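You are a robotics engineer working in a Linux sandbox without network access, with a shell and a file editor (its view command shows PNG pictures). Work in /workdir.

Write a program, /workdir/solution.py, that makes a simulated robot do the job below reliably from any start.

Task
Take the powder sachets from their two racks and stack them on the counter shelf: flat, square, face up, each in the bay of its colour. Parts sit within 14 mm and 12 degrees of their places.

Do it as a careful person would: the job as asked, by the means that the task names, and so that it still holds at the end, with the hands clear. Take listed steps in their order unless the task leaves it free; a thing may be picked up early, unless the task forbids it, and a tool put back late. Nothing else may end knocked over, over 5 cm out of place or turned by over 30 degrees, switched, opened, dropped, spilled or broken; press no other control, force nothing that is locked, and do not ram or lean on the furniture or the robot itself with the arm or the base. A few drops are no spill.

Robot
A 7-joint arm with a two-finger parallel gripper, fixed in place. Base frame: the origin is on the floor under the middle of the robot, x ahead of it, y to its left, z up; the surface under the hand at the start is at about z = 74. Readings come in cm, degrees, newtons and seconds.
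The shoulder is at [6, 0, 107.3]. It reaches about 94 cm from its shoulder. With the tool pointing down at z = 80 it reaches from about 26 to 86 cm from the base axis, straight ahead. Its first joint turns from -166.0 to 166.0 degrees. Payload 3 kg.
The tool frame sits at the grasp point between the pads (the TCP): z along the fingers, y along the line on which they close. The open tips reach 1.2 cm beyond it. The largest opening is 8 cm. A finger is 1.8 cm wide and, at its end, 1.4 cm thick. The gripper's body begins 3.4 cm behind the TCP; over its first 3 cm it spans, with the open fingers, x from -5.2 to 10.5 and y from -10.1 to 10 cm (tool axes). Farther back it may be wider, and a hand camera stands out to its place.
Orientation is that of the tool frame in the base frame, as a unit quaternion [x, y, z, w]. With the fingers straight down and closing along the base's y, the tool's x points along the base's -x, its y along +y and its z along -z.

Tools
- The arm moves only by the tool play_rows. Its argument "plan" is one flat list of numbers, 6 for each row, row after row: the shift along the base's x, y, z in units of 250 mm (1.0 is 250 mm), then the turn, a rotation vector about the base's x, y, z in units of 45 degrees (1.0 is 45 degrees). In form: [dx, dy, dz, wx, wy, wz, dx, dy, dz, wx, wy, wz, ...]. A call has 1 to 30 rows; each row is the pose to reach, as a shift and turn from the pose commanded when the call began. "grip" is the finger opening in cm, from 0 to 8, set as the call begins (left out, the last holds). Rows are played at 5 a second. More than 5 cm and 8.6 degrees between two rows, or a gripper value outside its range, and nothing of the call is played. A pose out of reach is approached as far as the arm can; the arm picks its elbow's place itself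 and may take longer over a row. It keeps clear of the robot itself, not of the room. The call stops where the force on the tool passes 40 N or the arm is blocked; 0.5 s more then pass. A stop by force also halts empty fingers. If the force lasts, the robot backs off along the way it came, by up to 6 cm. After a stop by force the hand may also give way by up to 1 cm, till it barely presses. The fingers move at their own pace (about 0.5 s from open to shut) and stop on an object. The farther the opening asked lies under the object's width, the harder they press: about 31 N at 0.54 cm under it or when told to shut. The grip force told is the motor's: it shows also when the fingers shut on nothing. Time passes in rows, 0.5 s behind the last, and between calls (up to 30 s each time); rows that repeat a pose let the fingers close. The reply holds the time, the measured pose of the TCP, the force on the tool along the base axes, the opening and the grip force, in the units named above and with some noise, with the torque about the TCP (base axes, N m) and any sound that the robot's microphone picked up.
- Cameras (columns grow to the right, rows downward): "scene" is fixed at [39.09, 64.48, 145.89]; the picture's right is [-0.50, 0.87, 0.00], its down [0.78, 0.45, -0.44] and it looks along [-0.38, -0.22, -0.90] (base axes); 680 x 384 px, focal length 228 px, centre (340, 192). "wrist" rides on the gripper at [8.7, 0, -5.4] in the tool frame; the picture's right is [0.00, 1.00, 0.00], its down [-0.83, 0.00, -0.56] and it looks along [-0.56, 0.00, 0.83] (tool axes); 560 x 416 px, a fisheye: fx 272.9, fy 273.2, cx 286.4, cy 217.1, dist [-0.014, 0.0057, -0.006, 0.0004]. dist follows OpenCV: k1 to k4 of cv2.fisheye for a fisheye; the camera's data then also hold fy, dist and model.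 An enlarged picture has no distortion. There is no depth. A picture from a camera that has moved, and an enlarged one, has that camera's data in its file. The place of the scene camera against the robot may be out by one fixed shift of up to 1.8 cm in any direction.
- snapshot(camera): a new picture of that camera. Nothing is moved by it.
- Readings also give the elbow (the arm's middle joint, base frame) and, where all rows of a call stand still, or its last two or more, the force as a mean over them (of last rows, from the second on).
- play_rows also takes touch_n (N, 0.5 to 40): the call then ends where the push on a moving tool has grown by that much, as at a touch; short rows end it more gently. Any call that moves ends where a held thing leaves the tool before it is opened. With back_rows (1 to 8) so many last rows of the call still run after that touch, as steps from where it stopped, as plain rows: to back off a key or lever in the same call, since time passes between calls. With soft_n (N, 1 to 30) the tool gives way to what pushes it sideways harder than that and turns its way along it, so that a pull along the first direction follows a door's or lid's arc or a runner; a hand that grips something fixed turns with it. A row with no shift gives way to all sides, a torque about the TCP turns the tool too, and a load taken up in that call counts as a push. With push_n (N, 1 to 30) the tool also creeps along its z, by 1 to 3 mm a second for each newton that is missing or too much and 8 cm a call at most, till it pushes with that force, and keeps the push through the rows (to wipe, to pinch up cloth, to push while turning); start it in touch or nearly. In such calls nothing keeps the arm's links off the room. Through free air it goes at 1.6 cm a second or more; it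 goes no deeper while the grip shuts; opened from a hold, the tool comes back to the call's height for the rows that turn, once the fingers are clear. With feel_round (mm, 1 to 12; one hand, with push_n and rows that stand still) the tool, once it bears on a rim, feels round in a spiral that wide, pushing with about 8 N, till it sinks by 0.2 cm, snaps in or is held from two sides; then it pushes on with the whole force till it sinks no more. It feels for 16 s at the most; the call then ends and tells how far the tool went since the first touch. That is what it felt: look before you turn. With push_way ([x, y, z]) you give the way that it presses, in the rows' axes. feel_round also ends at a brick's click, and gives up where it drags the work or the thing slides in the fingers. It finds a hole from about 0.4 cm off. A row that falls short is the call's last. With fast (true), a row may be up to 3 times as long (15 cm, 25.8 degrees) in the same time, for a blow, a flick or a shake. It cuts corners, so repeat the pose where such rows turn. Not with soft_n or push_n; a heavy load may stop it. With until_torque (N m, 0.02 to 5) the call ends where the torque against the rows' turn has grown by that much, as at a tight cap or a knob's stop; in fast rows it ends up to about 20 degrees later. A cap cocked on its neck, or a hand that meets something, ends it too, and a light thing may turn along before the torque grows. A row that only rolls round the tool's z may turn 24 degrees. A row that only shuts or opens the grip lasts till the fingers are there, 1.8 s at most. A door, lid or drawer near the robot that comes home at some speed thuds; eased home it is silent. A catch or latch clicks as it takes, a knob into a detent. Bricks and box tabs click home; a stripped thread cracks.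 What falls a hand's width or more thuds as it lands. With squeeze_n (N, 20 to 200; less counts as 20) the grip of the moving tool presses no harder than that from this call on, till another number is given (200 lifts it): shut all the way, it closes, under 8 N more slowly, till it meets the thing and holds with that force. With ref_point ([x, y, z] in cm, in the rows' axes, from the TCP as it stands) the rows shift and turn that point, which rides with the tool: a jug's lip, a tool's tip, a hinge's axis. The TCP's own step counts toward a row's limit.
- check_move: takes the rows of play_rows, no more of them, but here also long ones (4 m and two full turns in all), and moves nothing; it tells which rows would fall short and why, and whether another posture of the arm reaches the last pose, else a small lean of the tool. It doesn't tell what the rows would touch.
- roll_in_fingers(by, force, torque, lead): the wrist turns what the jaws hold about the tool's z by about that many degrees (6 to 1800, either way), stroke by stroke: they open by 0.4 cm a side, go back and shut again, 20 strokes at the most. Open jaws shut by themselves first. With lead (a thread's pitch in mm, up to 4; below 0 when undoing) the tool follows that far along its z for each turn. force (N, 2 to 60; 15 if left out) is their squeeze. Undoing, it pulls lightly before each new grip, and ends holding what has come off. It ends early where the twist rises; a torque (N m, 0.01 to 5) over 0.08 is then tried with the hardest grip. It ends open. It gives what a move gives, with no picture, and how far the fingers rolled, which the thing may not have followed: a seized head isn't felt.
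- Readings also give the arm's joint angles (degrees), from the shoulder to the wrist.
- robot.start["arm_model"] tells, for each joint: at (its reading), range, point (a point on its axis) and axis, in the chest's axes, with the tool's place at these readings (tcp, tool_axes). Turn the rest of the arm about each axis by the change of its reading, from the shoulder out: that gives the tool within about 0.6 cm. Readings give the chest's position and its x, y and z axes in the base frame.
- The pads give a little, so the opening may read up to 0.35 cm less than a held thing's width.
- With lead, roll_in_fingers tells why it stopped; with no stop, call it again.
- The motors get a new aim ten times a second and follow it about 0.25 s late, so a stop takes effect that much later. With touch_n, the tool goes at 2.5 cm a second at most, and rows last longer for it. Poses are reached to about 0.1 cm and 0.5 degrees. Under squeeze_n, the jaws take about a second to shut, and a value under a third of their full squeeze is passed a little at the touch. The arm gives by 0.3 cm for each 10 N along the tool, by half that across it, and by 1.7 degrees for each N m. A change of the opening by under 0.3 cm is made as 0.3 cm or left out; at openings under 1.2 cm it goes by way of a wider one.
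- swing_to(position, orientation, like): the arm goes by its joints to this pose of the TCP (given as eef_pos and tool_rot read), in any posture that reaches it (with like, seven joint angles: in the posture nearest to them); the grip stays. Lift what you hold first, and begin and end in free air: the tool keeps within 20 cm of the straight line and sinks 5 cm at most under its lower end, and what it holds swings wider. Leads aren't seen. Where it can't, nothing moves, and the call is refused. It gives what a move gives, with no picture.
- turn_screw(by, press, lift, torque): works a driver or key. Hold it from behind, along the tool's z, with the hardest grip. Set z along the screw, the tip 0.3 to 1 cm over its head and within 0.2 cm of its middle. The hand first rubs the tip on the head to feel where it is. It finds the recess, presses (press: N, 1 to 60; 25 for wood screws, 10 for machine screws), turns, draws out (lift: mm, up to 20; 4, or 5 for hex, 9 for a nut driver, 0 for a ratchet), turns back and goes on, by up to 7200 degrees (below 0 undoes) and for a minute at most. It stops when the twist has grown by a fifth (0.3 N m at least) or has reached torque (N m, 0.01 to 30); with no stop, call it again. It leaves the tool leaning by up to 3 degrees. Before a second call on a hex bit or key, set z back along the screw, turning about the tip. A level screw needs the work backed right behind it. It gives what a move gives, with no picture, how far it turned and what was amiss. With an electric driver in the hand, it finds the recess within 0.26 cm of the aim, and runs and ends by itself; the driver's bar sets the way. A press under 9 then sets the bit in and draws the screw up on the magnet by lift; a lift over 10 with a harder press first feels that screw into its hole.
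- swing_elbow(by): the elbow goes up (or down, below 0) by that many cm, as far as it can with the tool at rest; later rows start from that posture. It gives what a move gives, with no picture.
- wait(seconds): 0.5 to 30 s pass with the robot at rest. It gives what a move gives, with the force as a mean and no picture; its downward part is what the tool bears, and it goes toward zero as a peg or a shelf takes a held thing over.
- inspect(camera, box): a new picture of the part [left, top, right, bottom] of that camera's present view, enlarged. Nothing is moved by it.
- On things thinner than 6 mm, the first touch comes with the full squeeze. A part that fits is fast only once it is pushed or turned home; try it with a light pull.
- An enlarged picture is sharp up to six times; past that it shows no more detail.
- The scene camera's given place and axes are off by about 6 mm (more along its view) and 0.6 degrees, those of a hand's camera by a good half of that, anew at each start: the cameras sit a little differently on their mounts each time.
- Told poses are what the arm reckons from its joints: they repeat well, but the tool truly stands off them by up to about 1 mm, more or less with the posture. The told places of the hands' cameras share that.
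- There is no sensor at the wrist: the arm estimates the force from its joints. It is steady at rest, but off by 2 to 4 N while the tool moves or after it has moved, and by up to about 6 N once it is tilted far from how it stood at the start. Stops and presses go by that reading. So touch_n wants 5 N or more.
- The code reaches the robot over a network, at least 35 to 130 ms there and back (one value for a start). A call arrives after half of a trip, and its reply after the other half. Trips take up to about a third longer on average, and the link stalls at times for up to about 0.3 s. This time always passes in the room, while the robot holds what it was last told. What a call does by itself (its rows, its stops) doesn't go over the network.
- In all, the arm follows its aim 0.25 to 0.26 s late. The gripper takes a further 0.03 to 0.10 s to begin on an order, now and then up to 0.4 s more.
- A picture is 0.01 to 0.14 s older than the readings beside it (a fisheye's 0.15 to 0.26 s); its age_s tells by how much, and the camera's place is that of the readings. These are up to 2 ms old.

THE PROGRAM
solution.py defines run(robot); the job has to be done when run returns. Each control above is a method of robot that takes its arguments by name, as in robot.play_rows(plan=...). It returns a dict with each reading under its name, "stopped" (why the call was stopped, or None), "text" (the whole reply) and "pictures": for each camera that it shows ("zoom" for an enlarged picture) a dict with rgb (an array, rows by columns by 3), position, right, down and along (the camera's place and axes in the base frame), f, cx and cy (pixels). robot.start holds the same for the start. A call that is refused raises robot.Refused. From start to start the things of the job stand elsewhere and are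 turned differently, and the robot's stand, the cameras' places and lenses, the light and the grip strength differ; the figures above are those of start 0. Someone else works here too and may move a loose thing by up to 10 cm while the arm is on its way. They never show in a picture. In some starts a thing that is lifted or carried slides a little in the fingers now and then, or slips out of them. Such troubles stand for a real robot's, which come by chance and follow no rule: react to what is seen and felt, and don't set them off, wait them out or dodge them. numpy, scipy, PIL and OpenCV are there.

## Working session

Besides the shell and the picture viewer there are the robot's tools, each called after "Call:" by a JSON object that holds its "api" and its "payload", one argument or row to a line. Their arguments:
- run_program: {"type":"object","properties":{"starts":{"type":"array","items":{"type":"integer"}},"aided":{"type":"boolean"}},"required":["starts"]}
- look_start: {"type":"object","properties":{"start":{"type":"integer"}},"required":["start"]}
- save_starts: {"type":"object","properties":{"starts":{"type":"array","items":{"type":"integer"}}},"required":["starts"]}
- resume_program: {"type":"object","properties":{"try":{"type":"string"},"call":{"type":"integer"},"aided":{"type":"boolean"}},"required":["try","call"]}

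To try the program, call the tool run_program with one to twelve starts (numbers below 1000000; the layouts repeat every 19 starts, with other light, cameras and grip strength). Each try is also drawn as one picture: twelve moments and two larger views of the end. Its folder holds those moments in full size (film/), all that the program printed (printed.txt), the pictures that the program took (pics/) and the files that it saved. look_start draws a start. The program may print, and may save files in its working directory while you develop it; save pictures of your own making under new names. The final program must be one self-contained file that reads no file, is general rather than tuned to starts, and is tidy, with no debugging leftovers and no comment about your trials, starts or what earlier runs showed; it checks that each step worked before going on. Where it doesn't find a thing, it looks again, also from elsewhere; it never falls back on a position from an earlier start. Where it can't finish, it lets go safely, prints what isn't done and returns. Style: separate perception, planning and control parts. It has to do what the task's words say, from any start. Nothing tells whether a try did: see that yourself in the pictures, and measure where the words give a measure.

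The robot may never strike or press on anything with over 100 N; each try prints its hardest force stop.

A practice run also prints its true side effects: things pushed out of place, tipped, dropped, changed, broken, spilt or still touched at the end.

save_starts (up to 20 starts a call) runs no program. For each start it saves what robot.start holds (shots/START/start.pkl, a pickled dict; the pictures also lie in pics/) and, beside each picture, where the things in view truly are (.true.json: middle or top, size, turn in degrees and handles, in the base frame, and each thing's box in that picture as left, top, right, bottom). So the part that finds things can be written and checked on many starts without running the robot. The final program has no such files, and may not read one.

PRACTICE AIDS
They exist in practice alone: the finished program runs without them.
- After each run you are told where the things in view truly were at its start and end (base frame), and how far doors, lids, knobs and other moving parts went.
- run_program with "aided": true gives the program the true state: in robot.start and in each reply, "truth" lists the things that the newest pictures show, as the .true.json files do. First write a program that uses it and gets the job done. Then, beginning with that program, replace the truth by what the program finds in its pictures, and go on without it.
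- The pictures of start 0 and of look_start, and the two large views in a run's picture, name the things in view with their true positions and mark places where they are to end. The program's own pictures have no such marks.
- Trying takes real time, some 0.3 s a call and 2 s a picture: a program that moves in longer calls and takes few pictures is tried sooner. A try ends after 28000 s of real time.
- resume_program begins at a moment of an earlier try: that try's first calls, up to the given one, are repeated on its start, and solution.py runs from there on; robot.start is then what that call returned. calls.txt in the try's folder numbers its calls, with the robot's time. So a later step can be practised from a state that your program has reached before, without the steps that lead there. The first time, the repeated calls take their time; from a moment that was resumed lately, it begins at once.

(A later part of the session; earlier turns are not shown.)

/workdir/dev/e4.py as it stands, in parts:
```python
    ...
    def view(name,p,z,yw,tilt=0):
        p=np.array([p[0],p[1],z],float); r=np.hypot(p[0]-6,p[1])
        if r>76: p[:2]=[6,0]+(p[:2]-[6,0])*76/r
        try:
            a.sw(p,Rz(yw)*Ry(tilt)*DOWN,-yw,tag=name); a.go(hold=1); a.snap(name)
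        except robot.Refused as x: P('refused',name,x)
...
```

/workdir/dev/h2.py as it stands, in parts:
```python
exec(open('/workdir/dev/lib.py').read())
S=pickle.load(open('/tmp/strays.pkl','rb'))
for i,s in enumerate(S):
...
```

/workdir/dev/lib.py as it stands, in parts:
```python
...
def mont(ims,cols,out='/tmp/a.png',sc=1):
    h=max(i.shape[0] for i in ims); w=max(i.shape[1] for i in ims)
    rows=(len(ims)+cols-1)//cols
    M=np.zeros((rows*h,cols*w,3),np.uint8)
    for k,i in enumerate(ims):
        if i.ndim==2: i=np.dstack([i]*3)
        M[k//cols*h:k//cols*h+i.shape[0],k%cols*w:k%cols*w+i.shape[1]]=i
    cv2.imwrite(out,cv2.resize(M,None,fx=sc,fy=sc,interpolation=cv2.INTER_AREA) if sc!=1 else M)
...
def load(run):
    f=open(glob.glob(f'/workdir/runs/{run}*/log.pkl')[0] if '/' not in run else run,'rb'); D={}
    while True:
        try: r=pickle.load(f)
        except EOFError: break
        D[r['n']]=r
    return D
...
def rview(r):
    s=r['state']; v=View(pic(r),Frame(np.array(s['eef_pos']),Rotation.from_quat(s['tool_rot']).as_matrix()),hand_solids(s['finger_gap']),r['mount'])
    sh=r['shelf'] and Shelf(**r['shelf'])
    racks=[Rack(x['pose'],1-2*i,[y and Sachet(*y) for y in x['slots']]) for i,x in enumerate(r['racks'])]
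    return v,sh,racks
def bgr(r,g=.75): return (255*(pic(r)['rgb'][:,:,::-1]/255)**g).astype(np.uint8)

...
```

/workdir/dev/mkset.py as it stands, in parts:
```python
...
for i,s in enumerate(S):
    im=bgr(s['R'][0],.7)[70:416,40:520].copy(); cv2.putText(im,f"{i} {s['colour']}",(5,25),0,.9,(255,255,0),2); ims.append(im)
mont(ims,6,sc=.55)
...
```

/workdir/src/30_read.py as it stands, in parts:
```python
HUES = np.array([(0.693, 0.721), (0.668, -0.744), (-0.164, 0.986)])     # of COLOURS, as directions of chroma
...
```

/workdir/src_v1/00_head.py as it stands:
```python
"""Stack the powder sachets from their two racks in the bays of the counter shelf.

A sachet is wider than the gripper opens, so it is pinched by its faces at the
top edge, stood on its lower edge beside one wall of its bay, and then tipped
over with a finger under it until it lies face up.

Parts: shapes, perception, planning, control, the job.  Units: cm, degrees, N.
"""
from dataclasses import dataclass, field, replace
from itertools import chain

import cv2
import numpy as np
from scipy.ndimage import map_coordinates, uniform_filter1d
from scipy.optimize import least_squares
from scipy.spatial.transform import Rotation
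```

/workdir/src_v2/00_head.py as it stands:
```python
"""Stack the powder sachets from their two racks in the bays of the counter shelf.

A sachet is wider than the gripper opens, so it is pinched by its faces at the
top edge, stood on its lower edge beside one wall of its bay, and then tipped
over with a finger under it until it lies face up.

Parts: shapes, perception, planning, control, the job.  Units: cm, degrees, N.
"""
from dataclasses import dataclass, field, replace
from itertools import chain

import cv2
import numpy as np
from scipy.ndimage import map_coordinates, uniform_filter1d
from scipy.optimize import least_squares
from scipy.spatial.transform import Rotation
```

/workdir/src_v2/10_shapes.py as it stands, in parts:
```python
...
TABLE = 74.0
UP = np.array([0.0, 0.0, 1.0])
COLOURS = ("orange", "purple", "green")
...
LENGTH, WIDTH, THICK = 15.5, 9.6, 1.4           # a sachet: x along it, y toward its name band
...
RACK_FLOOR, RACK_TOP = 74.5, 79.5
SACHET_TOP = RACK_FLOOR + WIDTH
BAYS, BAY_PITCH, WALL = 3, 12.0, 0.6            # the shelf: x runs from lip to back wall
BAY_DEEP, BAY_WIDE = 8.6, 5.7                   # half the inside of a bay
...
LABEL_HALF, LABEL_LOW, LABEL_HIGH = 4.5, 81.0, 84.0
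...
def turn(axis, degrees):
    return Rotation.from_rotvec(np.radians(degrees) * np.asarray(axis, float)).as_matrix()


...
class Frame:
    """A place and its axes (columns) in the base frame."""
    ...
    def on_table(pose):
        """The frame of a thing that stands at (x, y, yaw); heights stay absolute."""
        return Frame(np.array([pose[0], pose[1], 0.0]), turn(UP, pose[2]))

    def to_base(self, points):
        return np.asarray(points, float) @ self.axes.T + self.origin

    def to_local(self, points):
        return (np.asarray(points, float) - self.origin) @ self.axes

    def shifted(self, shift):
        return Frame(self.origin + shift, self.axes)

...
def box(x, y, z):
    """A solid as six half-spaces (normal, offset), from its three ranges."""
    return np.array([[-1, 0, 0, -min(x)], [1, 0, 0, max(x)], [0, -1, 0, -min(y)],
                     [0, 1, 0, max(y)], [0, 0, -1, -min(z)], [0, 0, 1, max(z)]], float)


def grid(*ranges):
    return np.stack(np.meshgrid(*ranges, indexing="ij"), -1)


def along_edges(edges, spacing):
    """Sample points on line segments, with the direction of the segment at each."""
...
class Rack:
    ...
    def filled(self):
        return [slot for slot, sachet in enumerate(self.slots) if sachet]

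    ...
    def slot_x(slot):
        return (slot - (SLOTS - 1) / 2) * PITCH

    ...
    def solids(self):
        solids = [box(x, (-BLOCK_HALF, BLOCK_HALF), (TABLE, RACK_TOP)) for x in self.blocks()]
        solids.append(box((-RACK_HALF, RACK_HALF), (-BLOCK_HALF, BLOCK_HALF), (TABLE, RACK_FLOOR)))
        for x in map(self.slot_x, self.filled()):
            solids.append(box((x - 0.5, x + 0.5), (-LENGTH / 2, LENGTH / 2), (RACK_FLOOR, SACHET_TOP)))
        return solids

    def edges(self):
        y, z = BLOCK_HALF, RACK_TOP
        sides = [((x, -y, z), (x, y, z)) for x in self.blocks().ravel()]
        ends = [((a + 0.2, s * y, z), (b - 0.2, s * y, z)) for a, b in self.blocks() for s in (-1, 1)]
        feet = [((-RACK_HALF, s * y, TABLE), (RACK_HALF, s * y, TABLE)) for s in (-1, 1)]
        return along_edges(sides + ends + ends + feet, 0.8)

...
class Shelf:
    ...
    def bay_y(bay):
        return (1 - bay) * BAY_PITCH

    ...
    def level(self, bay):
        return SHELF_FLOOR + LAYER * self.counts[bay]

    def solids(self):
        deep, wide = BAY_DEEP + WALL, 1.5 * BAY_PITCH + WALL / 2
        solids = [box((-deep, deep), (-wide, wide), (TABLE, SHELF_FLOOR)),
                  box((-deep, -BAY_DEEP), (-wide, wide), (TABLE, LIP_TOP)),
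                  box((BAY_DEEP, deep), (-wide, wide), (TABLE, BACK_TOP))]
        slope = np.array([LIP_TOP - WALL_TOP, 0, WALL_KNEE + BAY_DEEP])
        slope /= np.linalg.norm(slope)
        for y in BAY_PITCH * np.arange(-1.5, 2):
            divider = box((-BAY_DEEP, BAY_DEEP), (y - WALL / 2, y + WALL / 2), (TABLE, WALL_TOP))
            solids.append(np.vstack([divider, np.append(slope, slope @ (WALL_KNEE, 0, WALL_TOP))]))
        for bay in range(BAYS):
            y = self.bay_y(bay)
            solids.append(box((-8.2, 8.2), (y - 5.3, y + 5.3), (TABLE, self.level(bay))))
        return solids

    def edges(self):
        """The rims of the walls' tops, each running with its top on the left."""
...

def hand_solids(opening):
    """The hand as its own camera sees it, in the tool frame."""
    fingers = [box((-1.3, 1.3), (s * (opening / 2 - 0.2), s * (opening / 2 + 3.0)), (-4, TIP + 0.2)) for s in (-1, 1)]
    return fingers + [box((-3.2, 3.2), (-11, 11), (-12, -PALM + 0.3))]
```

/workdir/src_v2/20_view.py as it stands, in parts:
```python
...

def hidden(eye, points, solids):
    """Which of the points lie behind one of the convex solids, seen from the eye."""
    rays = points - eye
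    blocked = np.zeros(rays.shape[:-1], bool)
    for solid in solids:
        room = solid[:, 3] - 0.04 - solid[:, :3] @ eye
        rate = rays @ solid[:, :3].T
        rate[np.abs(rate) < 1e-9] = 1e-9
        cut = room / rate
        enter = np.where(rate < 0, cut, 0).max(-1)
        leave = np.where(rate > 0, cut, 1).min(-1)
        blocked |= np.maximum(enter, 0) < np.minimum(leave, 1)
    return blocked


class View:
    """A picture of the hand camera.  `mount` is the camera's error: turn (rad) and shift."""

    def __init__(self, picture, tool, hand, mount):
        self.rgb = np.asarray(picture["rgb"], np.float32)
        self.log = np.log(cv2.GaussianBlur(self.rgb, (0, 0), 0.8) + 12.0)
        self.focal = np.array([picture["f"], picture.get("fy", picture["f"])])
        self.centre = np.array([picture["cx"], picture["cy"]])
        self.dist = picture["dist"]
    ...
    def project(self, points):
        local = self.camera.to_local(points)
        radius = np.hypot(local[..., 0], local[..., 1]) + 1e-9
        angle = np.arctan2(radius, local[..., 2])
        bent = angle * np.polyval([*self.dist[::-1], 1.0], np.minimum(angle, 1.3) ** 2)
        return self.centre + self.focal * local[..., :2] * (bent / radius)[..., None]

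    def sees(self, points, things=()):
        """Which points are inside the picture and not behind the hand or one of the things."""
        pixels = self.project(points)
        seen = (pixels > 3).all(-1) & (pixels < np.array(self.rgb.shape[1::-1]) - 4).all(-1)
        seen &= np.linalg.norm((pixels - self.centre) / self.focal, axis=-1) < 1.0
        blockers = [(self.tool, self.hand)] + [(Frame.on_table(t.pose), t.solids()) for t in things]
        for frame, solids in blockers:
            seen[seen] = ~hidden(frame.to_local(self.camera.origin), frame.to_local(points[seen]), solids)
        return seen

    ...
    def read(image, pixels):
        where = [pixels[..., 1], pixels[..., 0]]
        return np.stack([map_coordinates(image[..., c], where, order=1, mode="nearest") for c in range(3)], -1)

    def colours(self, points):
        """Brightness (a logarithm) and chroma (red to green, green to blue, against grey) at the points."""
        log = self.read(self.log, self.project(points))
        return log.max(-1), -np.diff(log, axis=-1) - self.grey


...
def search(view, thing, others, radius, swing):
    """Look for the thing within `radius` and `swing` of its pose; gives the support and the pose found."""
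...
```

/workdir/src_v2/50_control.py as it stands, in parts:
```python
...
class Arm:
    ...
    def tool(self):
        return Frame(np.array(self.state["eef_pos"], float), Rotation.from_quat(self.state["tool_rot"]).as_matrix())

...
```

View /tmp/a.png

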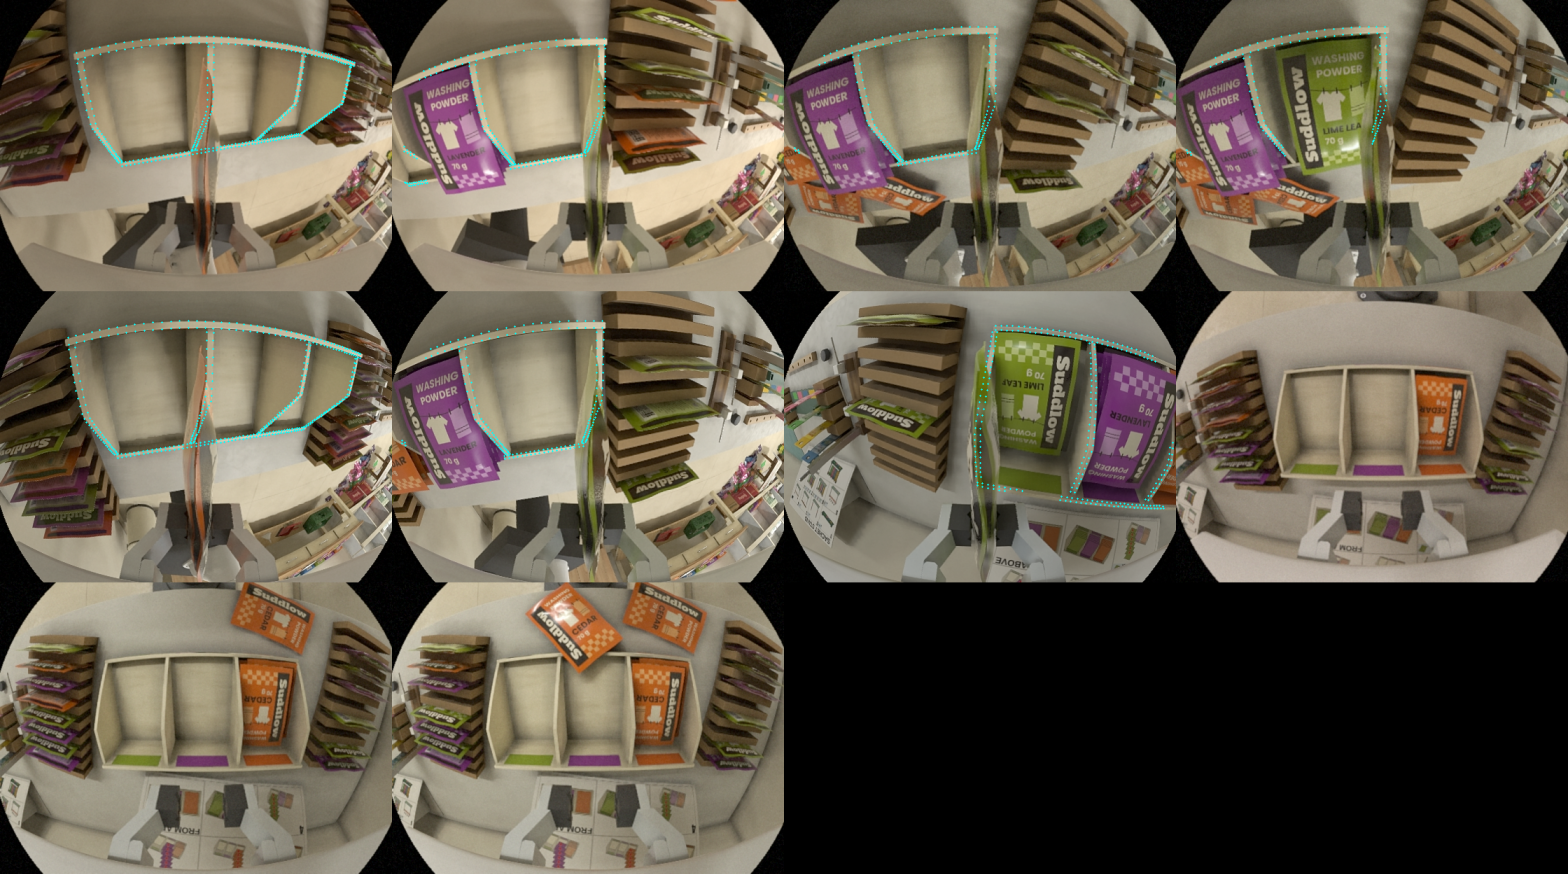

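```bash
cd /workdir; cat > dev/falls.py <<'E'
exec(open('/workdir/dev/lib.py').read())
import re,os
for d in sorted(glob.glob('/workdir/runs/0*_start*')):
    if not os.path.exists(d+'/out.txt') or d.split('/')[-1][:3]<sys.argv[1]: continue
    L=open(d+'/out.txt').read().split('\n'); F=None; cur=''; nt=0; ev=[]
    for i,l in enumerate(L):
        if l.startswith('calibrate'):
            p=[float(x) for x in re.search(r'\[(.*?)\]',l).group(1).split()]; F=Frame.on_table(p)
        if l.startswith('== transfer'): cur=l[16:].split(' drawn')[0]; nt+=1
        m=re.match(r'\s+#(\d+) (\w+) (\S+) \[(.*?)\] F .* g (\S+) (\S+) q',l)
        if m:
            g,f=float(m.group(5)),float(m.group(6)); held=0.5<g<1.6 and f>8
            if i and globals().get('was') and g<0.3:
                c=F.to_local(eval('['+m.group(4)+']'))
                if c[2]>92 or abs(c[1])<19: ev.append(f'#{m.group(1)} {m.group(2)} {cur} at {c.round(0)}')
                else: ev.append('lift')
            was=held
    print(d.split('/')[-1],nt,'; '.join(ev))
E
python3 dev/falls.py 010 | grep -v '^01[6-9]\|^020'
```

```text
010_start2 0 
011_start11 15 lift
011_start4 16 
011_start6 11 
012_start6 6 
013_start10 18 
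013_start11 18 lift
013_start4 18 
013_start6 18 
013_start8 18 
013_start9 13 #158 swing right rack 3 0 [4, 0, 0] at [  4. -12. 100.]
014_start8 6 
015_start0 18 #210 play_ left rack 8 1 [6, 0, 0] at [-0. -2. 85.]
015_start11 18 
015_start12 18 #135 swing right rack 3 0 [4, 0, 0] at [  8.  -2. 100.]; lift
015_start14 18 
015_start16 18 
015_start9 13 #68 play_ left rack 6 0 [0, 0, 0] at [ 0. 10. 94.]
021_start19 8 
021_start20 18 lift
021_start21 18 #114 play_ right rack 8 0 [3, 0, 0] at [-0. 10. 96.]
021_start22 18 
021_start23 18 #103 play_ right rack 8 0 [3, 0, 0] at [ 1.  8. 96.]; #142 play_ right rack 3 0 [3, 0, 0] at [-1. -0. 96.]
021_start24 13 
021_start25 18 
021_start26 18 
021_start27 18 
021_start28 18 #184 play_ left rack 8 1 [6, 0, 0] at [ 0. -2. 86.]; lift; lift
021_start29 18 lift
021_start30 18 
```

```bash
cd /workdir; python3 -c "import mujoco" 2>&1 | tail -1; nproc; cat > dev/h4.py <<'E'
exec(open('/workdir/dev/lib.py').read())
S=pickle.load(open('/tmp/strays.pkl','rb'))
print(S[0]['R'][0]['truth'][0])
ims=[]
for i in (0,6,9,18,26,4,22,27,5,11,17,25):
    s=S[i]; v,sh,racks=rview(s['R'][0])
    ch=-np.diff(v.log,axis=-1)-v.grey; al=ch@HUES.T; c=COLOURS.index(s['colour'])
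    a=al[...,c]*(al.argmax(-1)==c)
    im=bgr(s['R'][0],.7)[40:340,40:520].copy(); cv2.putText(im,f"{i}",(5,25),0,.9,(255,255,0),2)
    ims+=[im,cv2.applyColorMap(np.uint8(np.clip(a/1.5,0,1)*255),cv2.COLORMAP_JET)[40:340,40:520]]
mont(ims,6,sc=.6)
E
python3 dev/h4.py
```

```text
2
{'name': 'washing powder sachet', 'centre': [25.7, 47.3, 78.4], 'size': [9.6, 15.5, 1.4], 'yaw': -45.0, 'tilt': 0, 'foot_top_z': [77.7, 79.1]}
```

View /tmp/a.png

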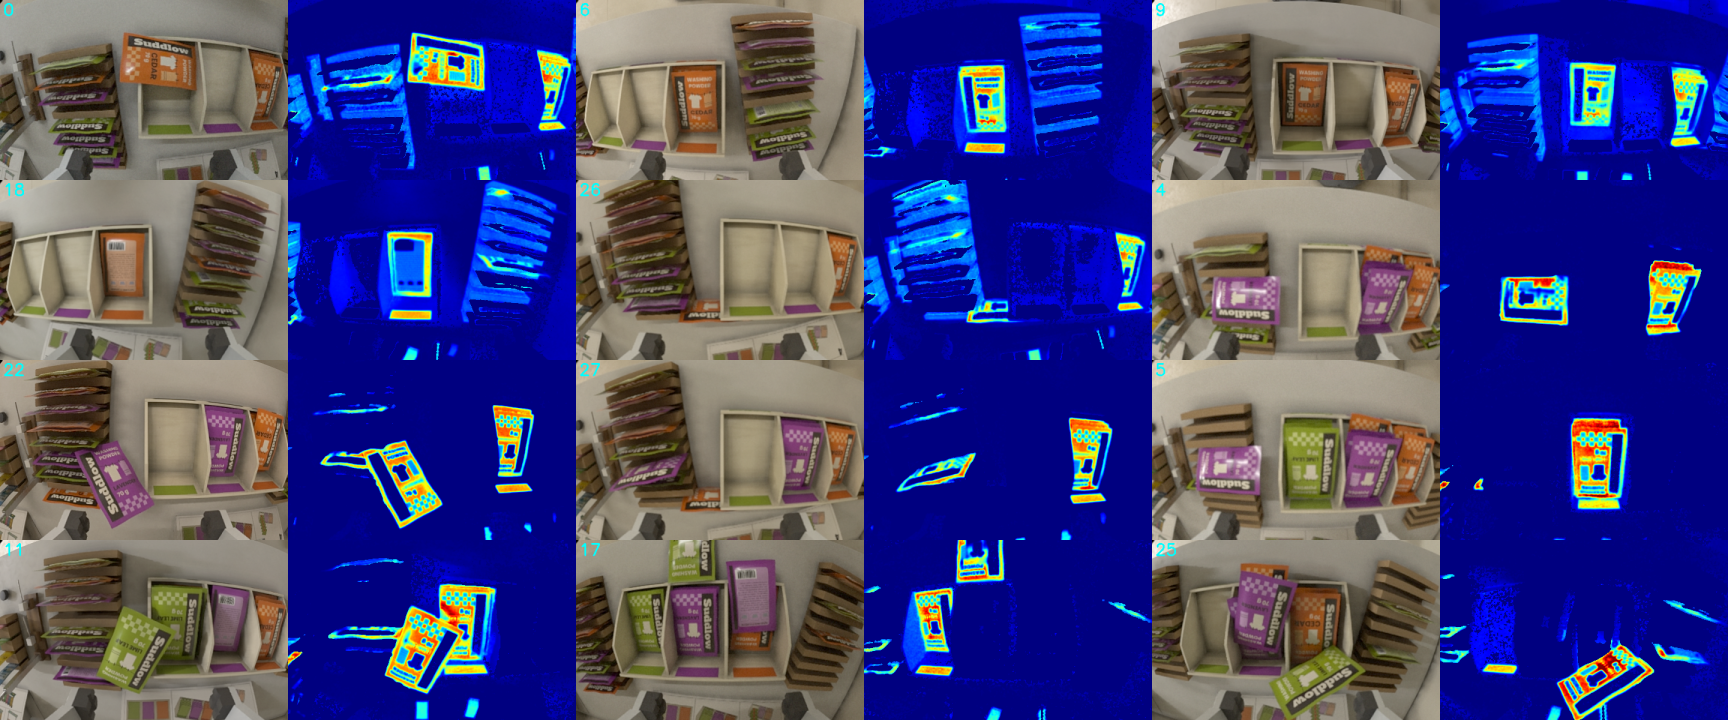

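```bash
cd /workdir; python3 - <<'E'
def sub(f,a,b,n=1):
    s=open(f).read(); assert s.count(a)>=1,(f,a); open(f,'w').write(s.replace(a,b) if n==0 else s.replace(a,b,n))
f='src/20_view.py'
s=open(f).read()
a=s.index('def hidden(eye'); b=s.index('class View:')
s=s[:a]+'''def first_hit(eye, points, solids):
    """The share of the way from the eye to each of the points that is free of the convex solids."""
    rays = points - eye
    free = np.ones(rays.shape[:-1])
    for solid in solids:
        room = solid[:, 3] - 0.04 - solid[:, :3] @ eye
        rate = rays @ solid[:, :3].T
        rate[np.abs(rate) < 1e-9] = 1e-9
        cut = room / rate
        enter = np.where(rate < 0, cut, 0).max(-1).clip(0)
        free = np.where(enter < np.where(rate > 0, cut, 1).min(-1), np.minimum(free, enter), free)
    return free


'''+s[b:]
s=s.replace('''        blockers = [(self.tool, self.hand)] + [(Frame.on_table(t.pose), t.solids()) for t in things]
        for frame, solids in blockers:
            seen[seen] = ~hidden(frame.to_local(self.camera.origin), frame.to_local(points[seen]), solids)
''','''        seen[seen] = first_hit(self.camera.origin, points[seen], self.tool.place(self.hand) + solids_of(things)) == 1
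''')
open(f,'w').write(s)
f='src/10_shapes.py'
sub(f,'''    def shifted(self, shift):''','''    def place(self, solids):
        """Solids given in this frame, in the base frame."""
        normals = [solid[:, :3] @ self.axes.T for solid in solids]
        return [np.c_[normal, solid[:, 3] + normal @ self.origin] for normal, solid in zip(normals, solids)]

    def shifted(self, shift):''')
sub(f,'''def hand_solids(opening):''','''def solids_of(things, colour=None):
    """The things' solids in the base frame; with a colour, only their parts of that colour."""
    return [solid for thing in things
            for solid in Frame.on_table(thing.pose).place(thing.parts(colour) if colour else thing.solids())]


def hand_solids(opening):''')
sub(f,'''        for x in map(self.slot_x, self.filled()):
            solids.append(box((x - 0.5, x + 0.5), (-LENGTH / 2, LENGTH / 2), (RACK_FLOOR, SACHET_TOP)))
        return solids
''','''        return solids + [self.content(slot, 0.0) for slot in self.filled()]

    def content(self, slot, margin):
        half = np.array([-1, 1])
        return box(self.slot_x(slot) + (0.5 + margin) * half, (LENGTH / 2 + margin) * half, (RACK_FLOOR, SACHET_TOP + margin))

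    def parts(self, colour):
        return [self.content(slot, 0.4) for slot in self.filled() if self.slots[slot].colour == colour]
''')
sub(f,'''        for bay in range(BAYS):
            y = self.bay_y(bay)
            solids.append(box((-8.2, 8.2), (y - 5.3, y + 5.3), (TABLE, self.level(bay))))
        return solids
''','''        return solids + [self.stack(bay, 0.0) for bay in range(BAYS)]

    def stack(self, bay, margin):
        half = np.array([-1, 1])
        return box((8.2 + margin) * half, self.bay_y(bay) + (5.3 + margin) * half, (TABLE, self.level(bay) + margin))

    def parts(self, colour):
        bay = self.colours.index(colour)
        label = box((BAY_DEEP - 0.3, BAY_DEEP), self.bay_y(bay) + np.array([-1, 1]) * LABEL_HALF, (LABEL_LOW, LABEL_HIGH))
        return [label, self.stack(bay, 0.3)] if self.counts[bay] else [label]
''')
E
cat > src/35_stray.py <<'E'
class ColourMap:
    """Where a view shows a colour that nothing known accounts for, cast onto the table."""
    CELL, SPAN = 0.25, 45.0

    def __init__(self, view, things, colour):
        self.view, self.eye = view, view.camera.origin
        self.corner = view.tool.origin[:2] - self.SPAN
        steps = np.arange(0, 2 * self.SPAN, self.CELL)
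        points = grid(self.corner[0] + steps, self.corner[1] + steps, [TABLE])[:, :, 0]
        along = view.colours(points)[1] @ HUES.T
        self.hue = along.max(-1) * (along.argmax(-1) == COLOURS.index(colour))
        free = first_hit(self.eye, points, solids_of(things))
        self.height = np.where(view.sees(points), self.eye[2] + free * (TABLE - self.eye[2]), np.inf)
        self.height[[0, -1]] = self.height[:, [0, -1]] = np.inf
        shown = binary_fill_holes(binary_closing(self.hue > 0.6))
        expected = first_hit(self.eye, points, solids_of(things, colour)) < free
        self.evidence = np.where(shown, 1.0 * ~expected, -1.0)

    def cells(self, points):
        rays = points - self.eye
        cast = self.eye[:2] + rays[..., :2] * (TABLE - self.eye[2]) / rays[..., 2:]
        index = np.clip(np.rint((cast - self.corner) / self.CELL).astype(int), 0, len(self.hue) - 1)
        return index[..., 0], index[..., 1]

    def at(self, points):
        """The evidence (-1 to 1) for the colour at each of the points; none where they are hidden."""
        cells = self.cells(points)
        return self.evidence[cells] * (points[..., 2] > self.height[cells] - 0.3)


def rim(inset):
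    """Points round a sachet, that far inside its edges."""
    x, y = LENGTH / 2 - inset, WIDTH / 2 - inset
    corners = [(-x, -y, 0), (x, -y, 0), (x, y, 0), (-x, y, 0)]
    return along_edges(list(zip(corners, np.roll(corners, 1, 0))), 1.6)[0]


def fit_plate(maps, seeds):
    """The score and frame of the sachet whose outline best encloses the colour, by a random search from the seeds."""
    random = np.random.default_rng(0)
    centres, turns = seeds[random.integers(len(seeds), size=4000)], Rotation.random(4000, random)
    for step in np.geomspace(2.5, 0.1, 30):
        width = max(0.3, step / 2)
        inside, outside = np.vstack([rim(width), rim(2.5)[::2]]), rim(-width)
        points = centres[:, None] + np.vstack([inside, outside]) @ turns.as_matrix().swapaxes(1, 2)
        evidence = np.mean([colour_map.at(points) for colour_map in maps], 0)
        scores = evidence[:, :len(inside)].mean(1) - evidence[:, len(inside):].mean(1) / 2
        best = np.argsort(-scores)[:int(10 + 60 * step)]
        found = scores[best[0]], Frame(centres[best[0]], turns[best[0]].as_matrix())
        parents = np.resize(best, 1500)
        noise = step * random.normal(size=(1500, 6)) * (np.arange(1500) >= len(best))[:, None]
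        centres, turns = centres[parents] + 0.6 * noise[:, :3], Rotation.from_rotvec(noise[:, 3:] / 8) * turns[parents]
    return found


def find_stray(views, things, colour):
    """The frame of a sachet of that colour that lies where none is known, with its z out of its face; or None."""
    maps = [ColourMap(view, things, colour) for view in views]
    x, y, _ = np.mean([view.tool.origin for view in views], 0)
    points = grid(x + np.arange(-30, 31), y + np.arange(-30, 31), np.arange(TABLE + 0.7, 92)).reshape(-1, 3)
    seeds = points[np.mean([colour_map.at(points) for colour_map in maps], 0) > 0.45]
    if len(seeds) < 10:
        return 0, None, maps
    score, frame = fit_plate(maps, seeds)
    return score, frame, maps
E
sed -i 's/from scipy.ndimage import map_coordinates/from scipy.ndimage import binary_closing, binary_fill_holes, map_coordinates/' src/00_head.py
cat > dev/h5.py <<'E'
exec(open('/workdir/dev/lib.py').read())
S=pickle.load(open('/tmp/strays.pkl','rb'))
ims=[]
idx=[int(a) for a in sys.argv[1:]] or range(len(S))
for i in idx:
    s=S[i]; V=[rview(r) for r in s['R']]; sh,racks=V[0][1:]; views=[v[0] for v in V]
    t=time.time(); sc,F,maps=find_stray(views,[sh,*racks],s['colour']); t=time.time()-t
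    im=bgr(s['R'][0],.7).copy()
    if F is not None:
        T=[t for r in s['R'] for t in r['truth'] if 'powder' in t['name']]
        b=min(T,key=lambda t:np.linalg.norm(F.origin-t['centre']))
        print(i,len(views),'%.2f'%sc,Frame.on_table(sh.pose).to_local(F.origin).round(1),'err',(F.origin-b['centre']).round(1),'tilt %.0f'%np.degrees(np.arccos(abs(F.axes[2,2]))),b['tilt'],'%.0fs'%t)
        for u in views[0].project(F.to_base(rim(0))): cv2.circle(im,tuple(np.rint(u).astype(int)),2,(255,255,0),-1)
    else: print(i,'none')
    im=im[0:346,40:520].copy(); cv2.putText(im,f"{i} {s['colour']}",(5,25),0,.9,(255,255,0),2); ims.append(im)
mont(ims,6,sc=.6)
E
python3 dev/h5.py
```

```text
0 4 0.89 [ -4.  -14.2  78.6] err [ 0.7  0.2 -0.7] tilt 49 36 3s
1 3 0.52 [-17.4  19.4  72.3] err [-4.6  3.7 -3.2] tilt 55 171 3s
2 3 0.58 [-12.6  12.9  74.1] err [ 1.7  2.7 -2.1] tilt 77 180 3s
3 4 1.23 [-2.1 -0.  76.2] err [ 0.2 -0.  -0.1] tilt 9 8 3s
4 4 1.12 [  0.9 -30.   82. ] err [ 0.2 -0.1  0.1] tilt 31 32 3s
5 4 0.22 [ 30.4 -24.4  82.6] err [11.9 24.5  3.3] tilt 83 87 3s
6 none
7 4 0.40 [-15.4  -7.4  71.8] err [-0.6 -0.5 -2.9] tilt 40 180 4s
8 4 1.01 [ -0.4 -11.7  75.7] err [ 0.1 -0.   0.2] tilt 2 0 4s
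9 4 1.09 [ -0.2 -11.8  75.6] err [0.1 0.  0.1] tilt 1 0 4s
10 none
11 4 1.01 [  4.1 -21.2  85.1] err [0.1 0.  0.1] tilt 5 3 3s
12 4 0.26 [30.4  4.6 83.8] err [28.  -8.5  4.5] tilt 74 90 4s
13 4 0.35 [-9.3 -0.7 73.2] err [-5.  -4.8 -5.2] tilt 88 180 4s
14 4 0.30 [  2.7 -17.3  79.4] err [ 5.  -1.3  3.9] tilt 76 0 4s
15 4 1.10 [-0.3 12.1 75.2] err [ 0.1 -0.  -0.3] tilt 3 0 4s
16 4 1.18 [-5.9 11.5 77.2] err [-0.  -0.2  0. ] tilt 1 178 4s
17 4 0.90 [-17.   -1.1  75.5] err [-0.2 -0.2 -0.2] tilt 10 10 4s
18 4 0.41 [ 0.6 16.8 73.1] err [ 0.5  5.2 -2.4] tilt 68 180 4s
19 4 0.52 [-15.3  -0.3  76.5] err [ 0.7 -0.6  0.6] tilt 71 11 3s
20 4 0.16 [  1.5 -13.5  69.8] err [ 1.9  2.3 -9.6] tilt 77 113 4s
21 4 0.30 [29.4  2.3 82.1] err [26.4 16.5 -0.4] tilt 90 90 4s
22 4 0.96 [  4.5 -24.   85.2] err [-6.   9.7  5.9] tilt 61 87 4s
23 4 0.72 [-5.7 -2.7 75.5] err [ 1.3 -2.2 -1.1] tilt 17 11 4s
24 4 0.45 [-10.6   2.6  77.2] err [-5.3 -2.2  0.5] tilt 81 11 3s
25 4 0.79 [ 6.7 11.1 87.6] err [-0.2  0.1  0.1] tilt 77 78 3s
26 4 0.24 [ 27.1 -11.   76.9] err [ 0.4 32.1 -2.4] tilt 90 90 4s
27 4 0.12 [ 27.3 -16.7  69.1] err [  4.5  28.2 -10.2] tilt 84 90 3s
28 4 0.82 [-11.7 -11.5  76.5] err [-0.  -0.1 -0.1] tilt 19 17 3s
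```

View /tmp/a.png

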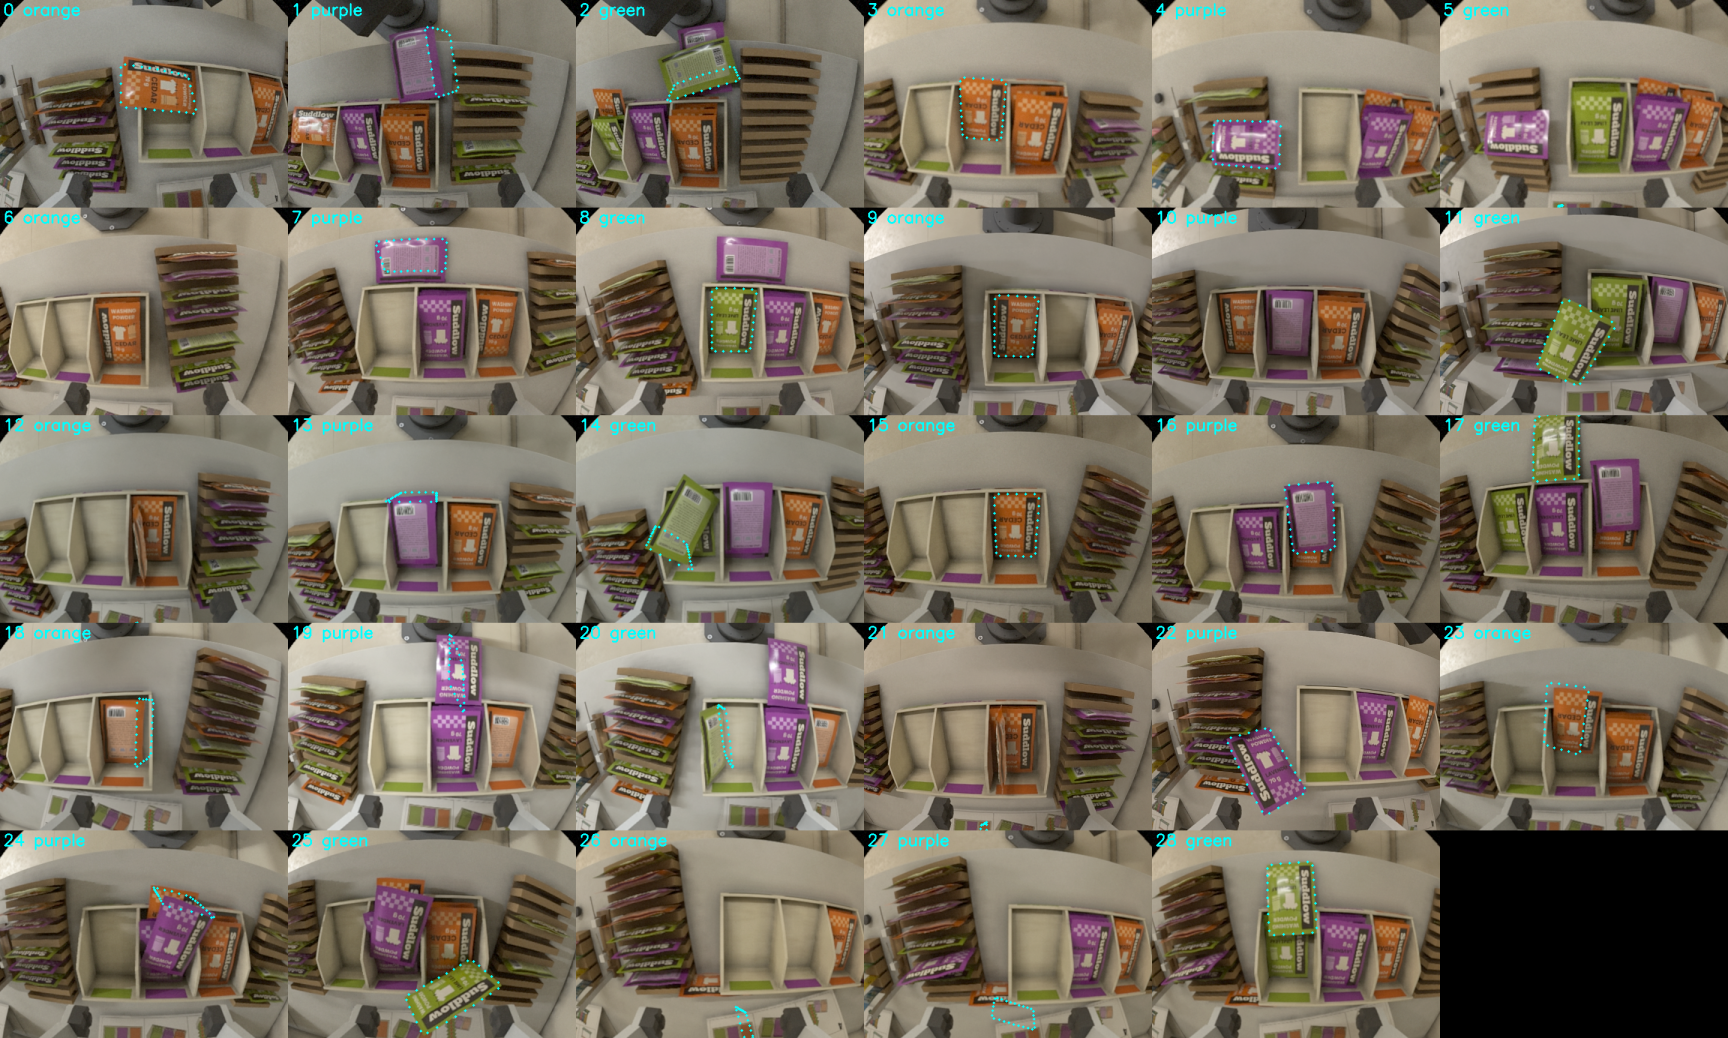

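```bash
cd /workdir; cat > dev/h6.py <<'E'
exec(open('/workdir/dev/lib.py').read())
S=pickle.load(open('/tmp/strays.pkl','rb'))
ims=[]
for i,c in ((9,(0,-12)),(8,(0,-12)),(18,(0,12)),(7,(-15,-7)),(10,(0,0)),(2,(-14,10)),(16,(-6,12))):
    s=S[i]; V=[rview(r) for r in s['R']]; sh,racks=V[0][1:]; views=[v[0] for v in V]
    T=[t for r in s['R'] for t in r['truth'] if 'powder' in t['name']]; SF=Frame.on_table(sh.pose)
    b=max([t for t in T if np.hypot(*(SF.to_local(t['centre'])[:2]-c))<4],key=lambda t:t['centre'][2]); print(i,b)
    F=Frame(np.array(b['centre']),turn(UP,b['yaw']+90))
    P=F.to_base(grid(np.arange(-9,9,.1),np.arange(-6,6,.1),[0.3])[:,:,0])
    for v in views[:1]+views[-1:]:
        h=v.colours(P)[1]@HUES[COLOURS.index(s['colour'])]
        ims.append(cv2.resize(cv2.applyColorMap(np.uint8(np.clip(h/1.5,0,1)*255),cv2.COLORMAP_JET),None,fx=1.6,fy=1.6))
        print('  rim %.2f'%np.median(h[15:20,20:100]),'mid %.2f'%np.mean(h[50:130,45:75]))
mont(ims,8)
E
python3 dev/h6.py
```

```text
9 {'name': 'washing powder sachet', 'centre': [46.6, -2.8, 75.5], 'size': [9.6, 15.5, 1.4], 'yaw': 88.0, 'tilt': 0, 'foot_top_z': [74.8, 76.2]}
  rim 0.67 mid 0.61
  rim 0.77 mid 0.53
8 {'name': 'washing powder sachet', 'centre': [49.0, 38.0, 75.5], 'size': [9.6, 15.5, 1.4], 'yaw': -47.0, 'tilt': 0, 'foot_top_z': [74.8, 76.2]}
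  rim 1.14 mid 0.71
  rim 0.16 mid 0.68
18 {'name': 'washing powder sachet', 'centre': [52.0, 15.6, 75.5], 'size': [9.6, 15.5, 1.4], 'yaw': 88.0, 'tilt': 180, 'foot_top_z': [74.8, 76.2]}
  rim 0.84 mid 0.32
  rim 0.77 mid 0.28
7 {'name': 'washing powder sachet', 'centre': [36.0, 30.9, 74.7], 'size': [9.6, 15.5, 1.4], 'yaw': -136.0, 'tilt': 180, 'foot_top_z': [74.0, 75.4]}
  rim 1.00 mid 0.37
  rim 0.91 mid 0.15
10 {'name': 'washing powder sachet', 'centre': [46.1, 9.1, 77.0], 'size': [9.6, 15.5, 1.4], 'yaw': 88.0, 'tilt': 180, 'foot_top_z': [76.2, 77.7]}
  rim 0.60 mid 0.30
  rim 1.12 mid 0.30
2 {'name': 'washing powder sachet', 'centre': [13.9, 36.7, 76.2], 'size': [9.6, 15.5, 1.4], 'yaw': 60.0, 'tilt': 180, 'foot_top_z': [75.4, 76.9]}
  rim 0.96 mid 0.30
  rim 0.70 mid 0.09
16 {'name': 'washing powder sachet', 'centre': [35.6, 36.4, 77.2], 'size': [9.6, 15.5, 1.4], 'yaw': 141.0, 'tilt': 178, 'foot_top_z': [76.2, 78.3]}
  rim 0.55 mid 0.36
  rim 1.00 mid 0.37
```

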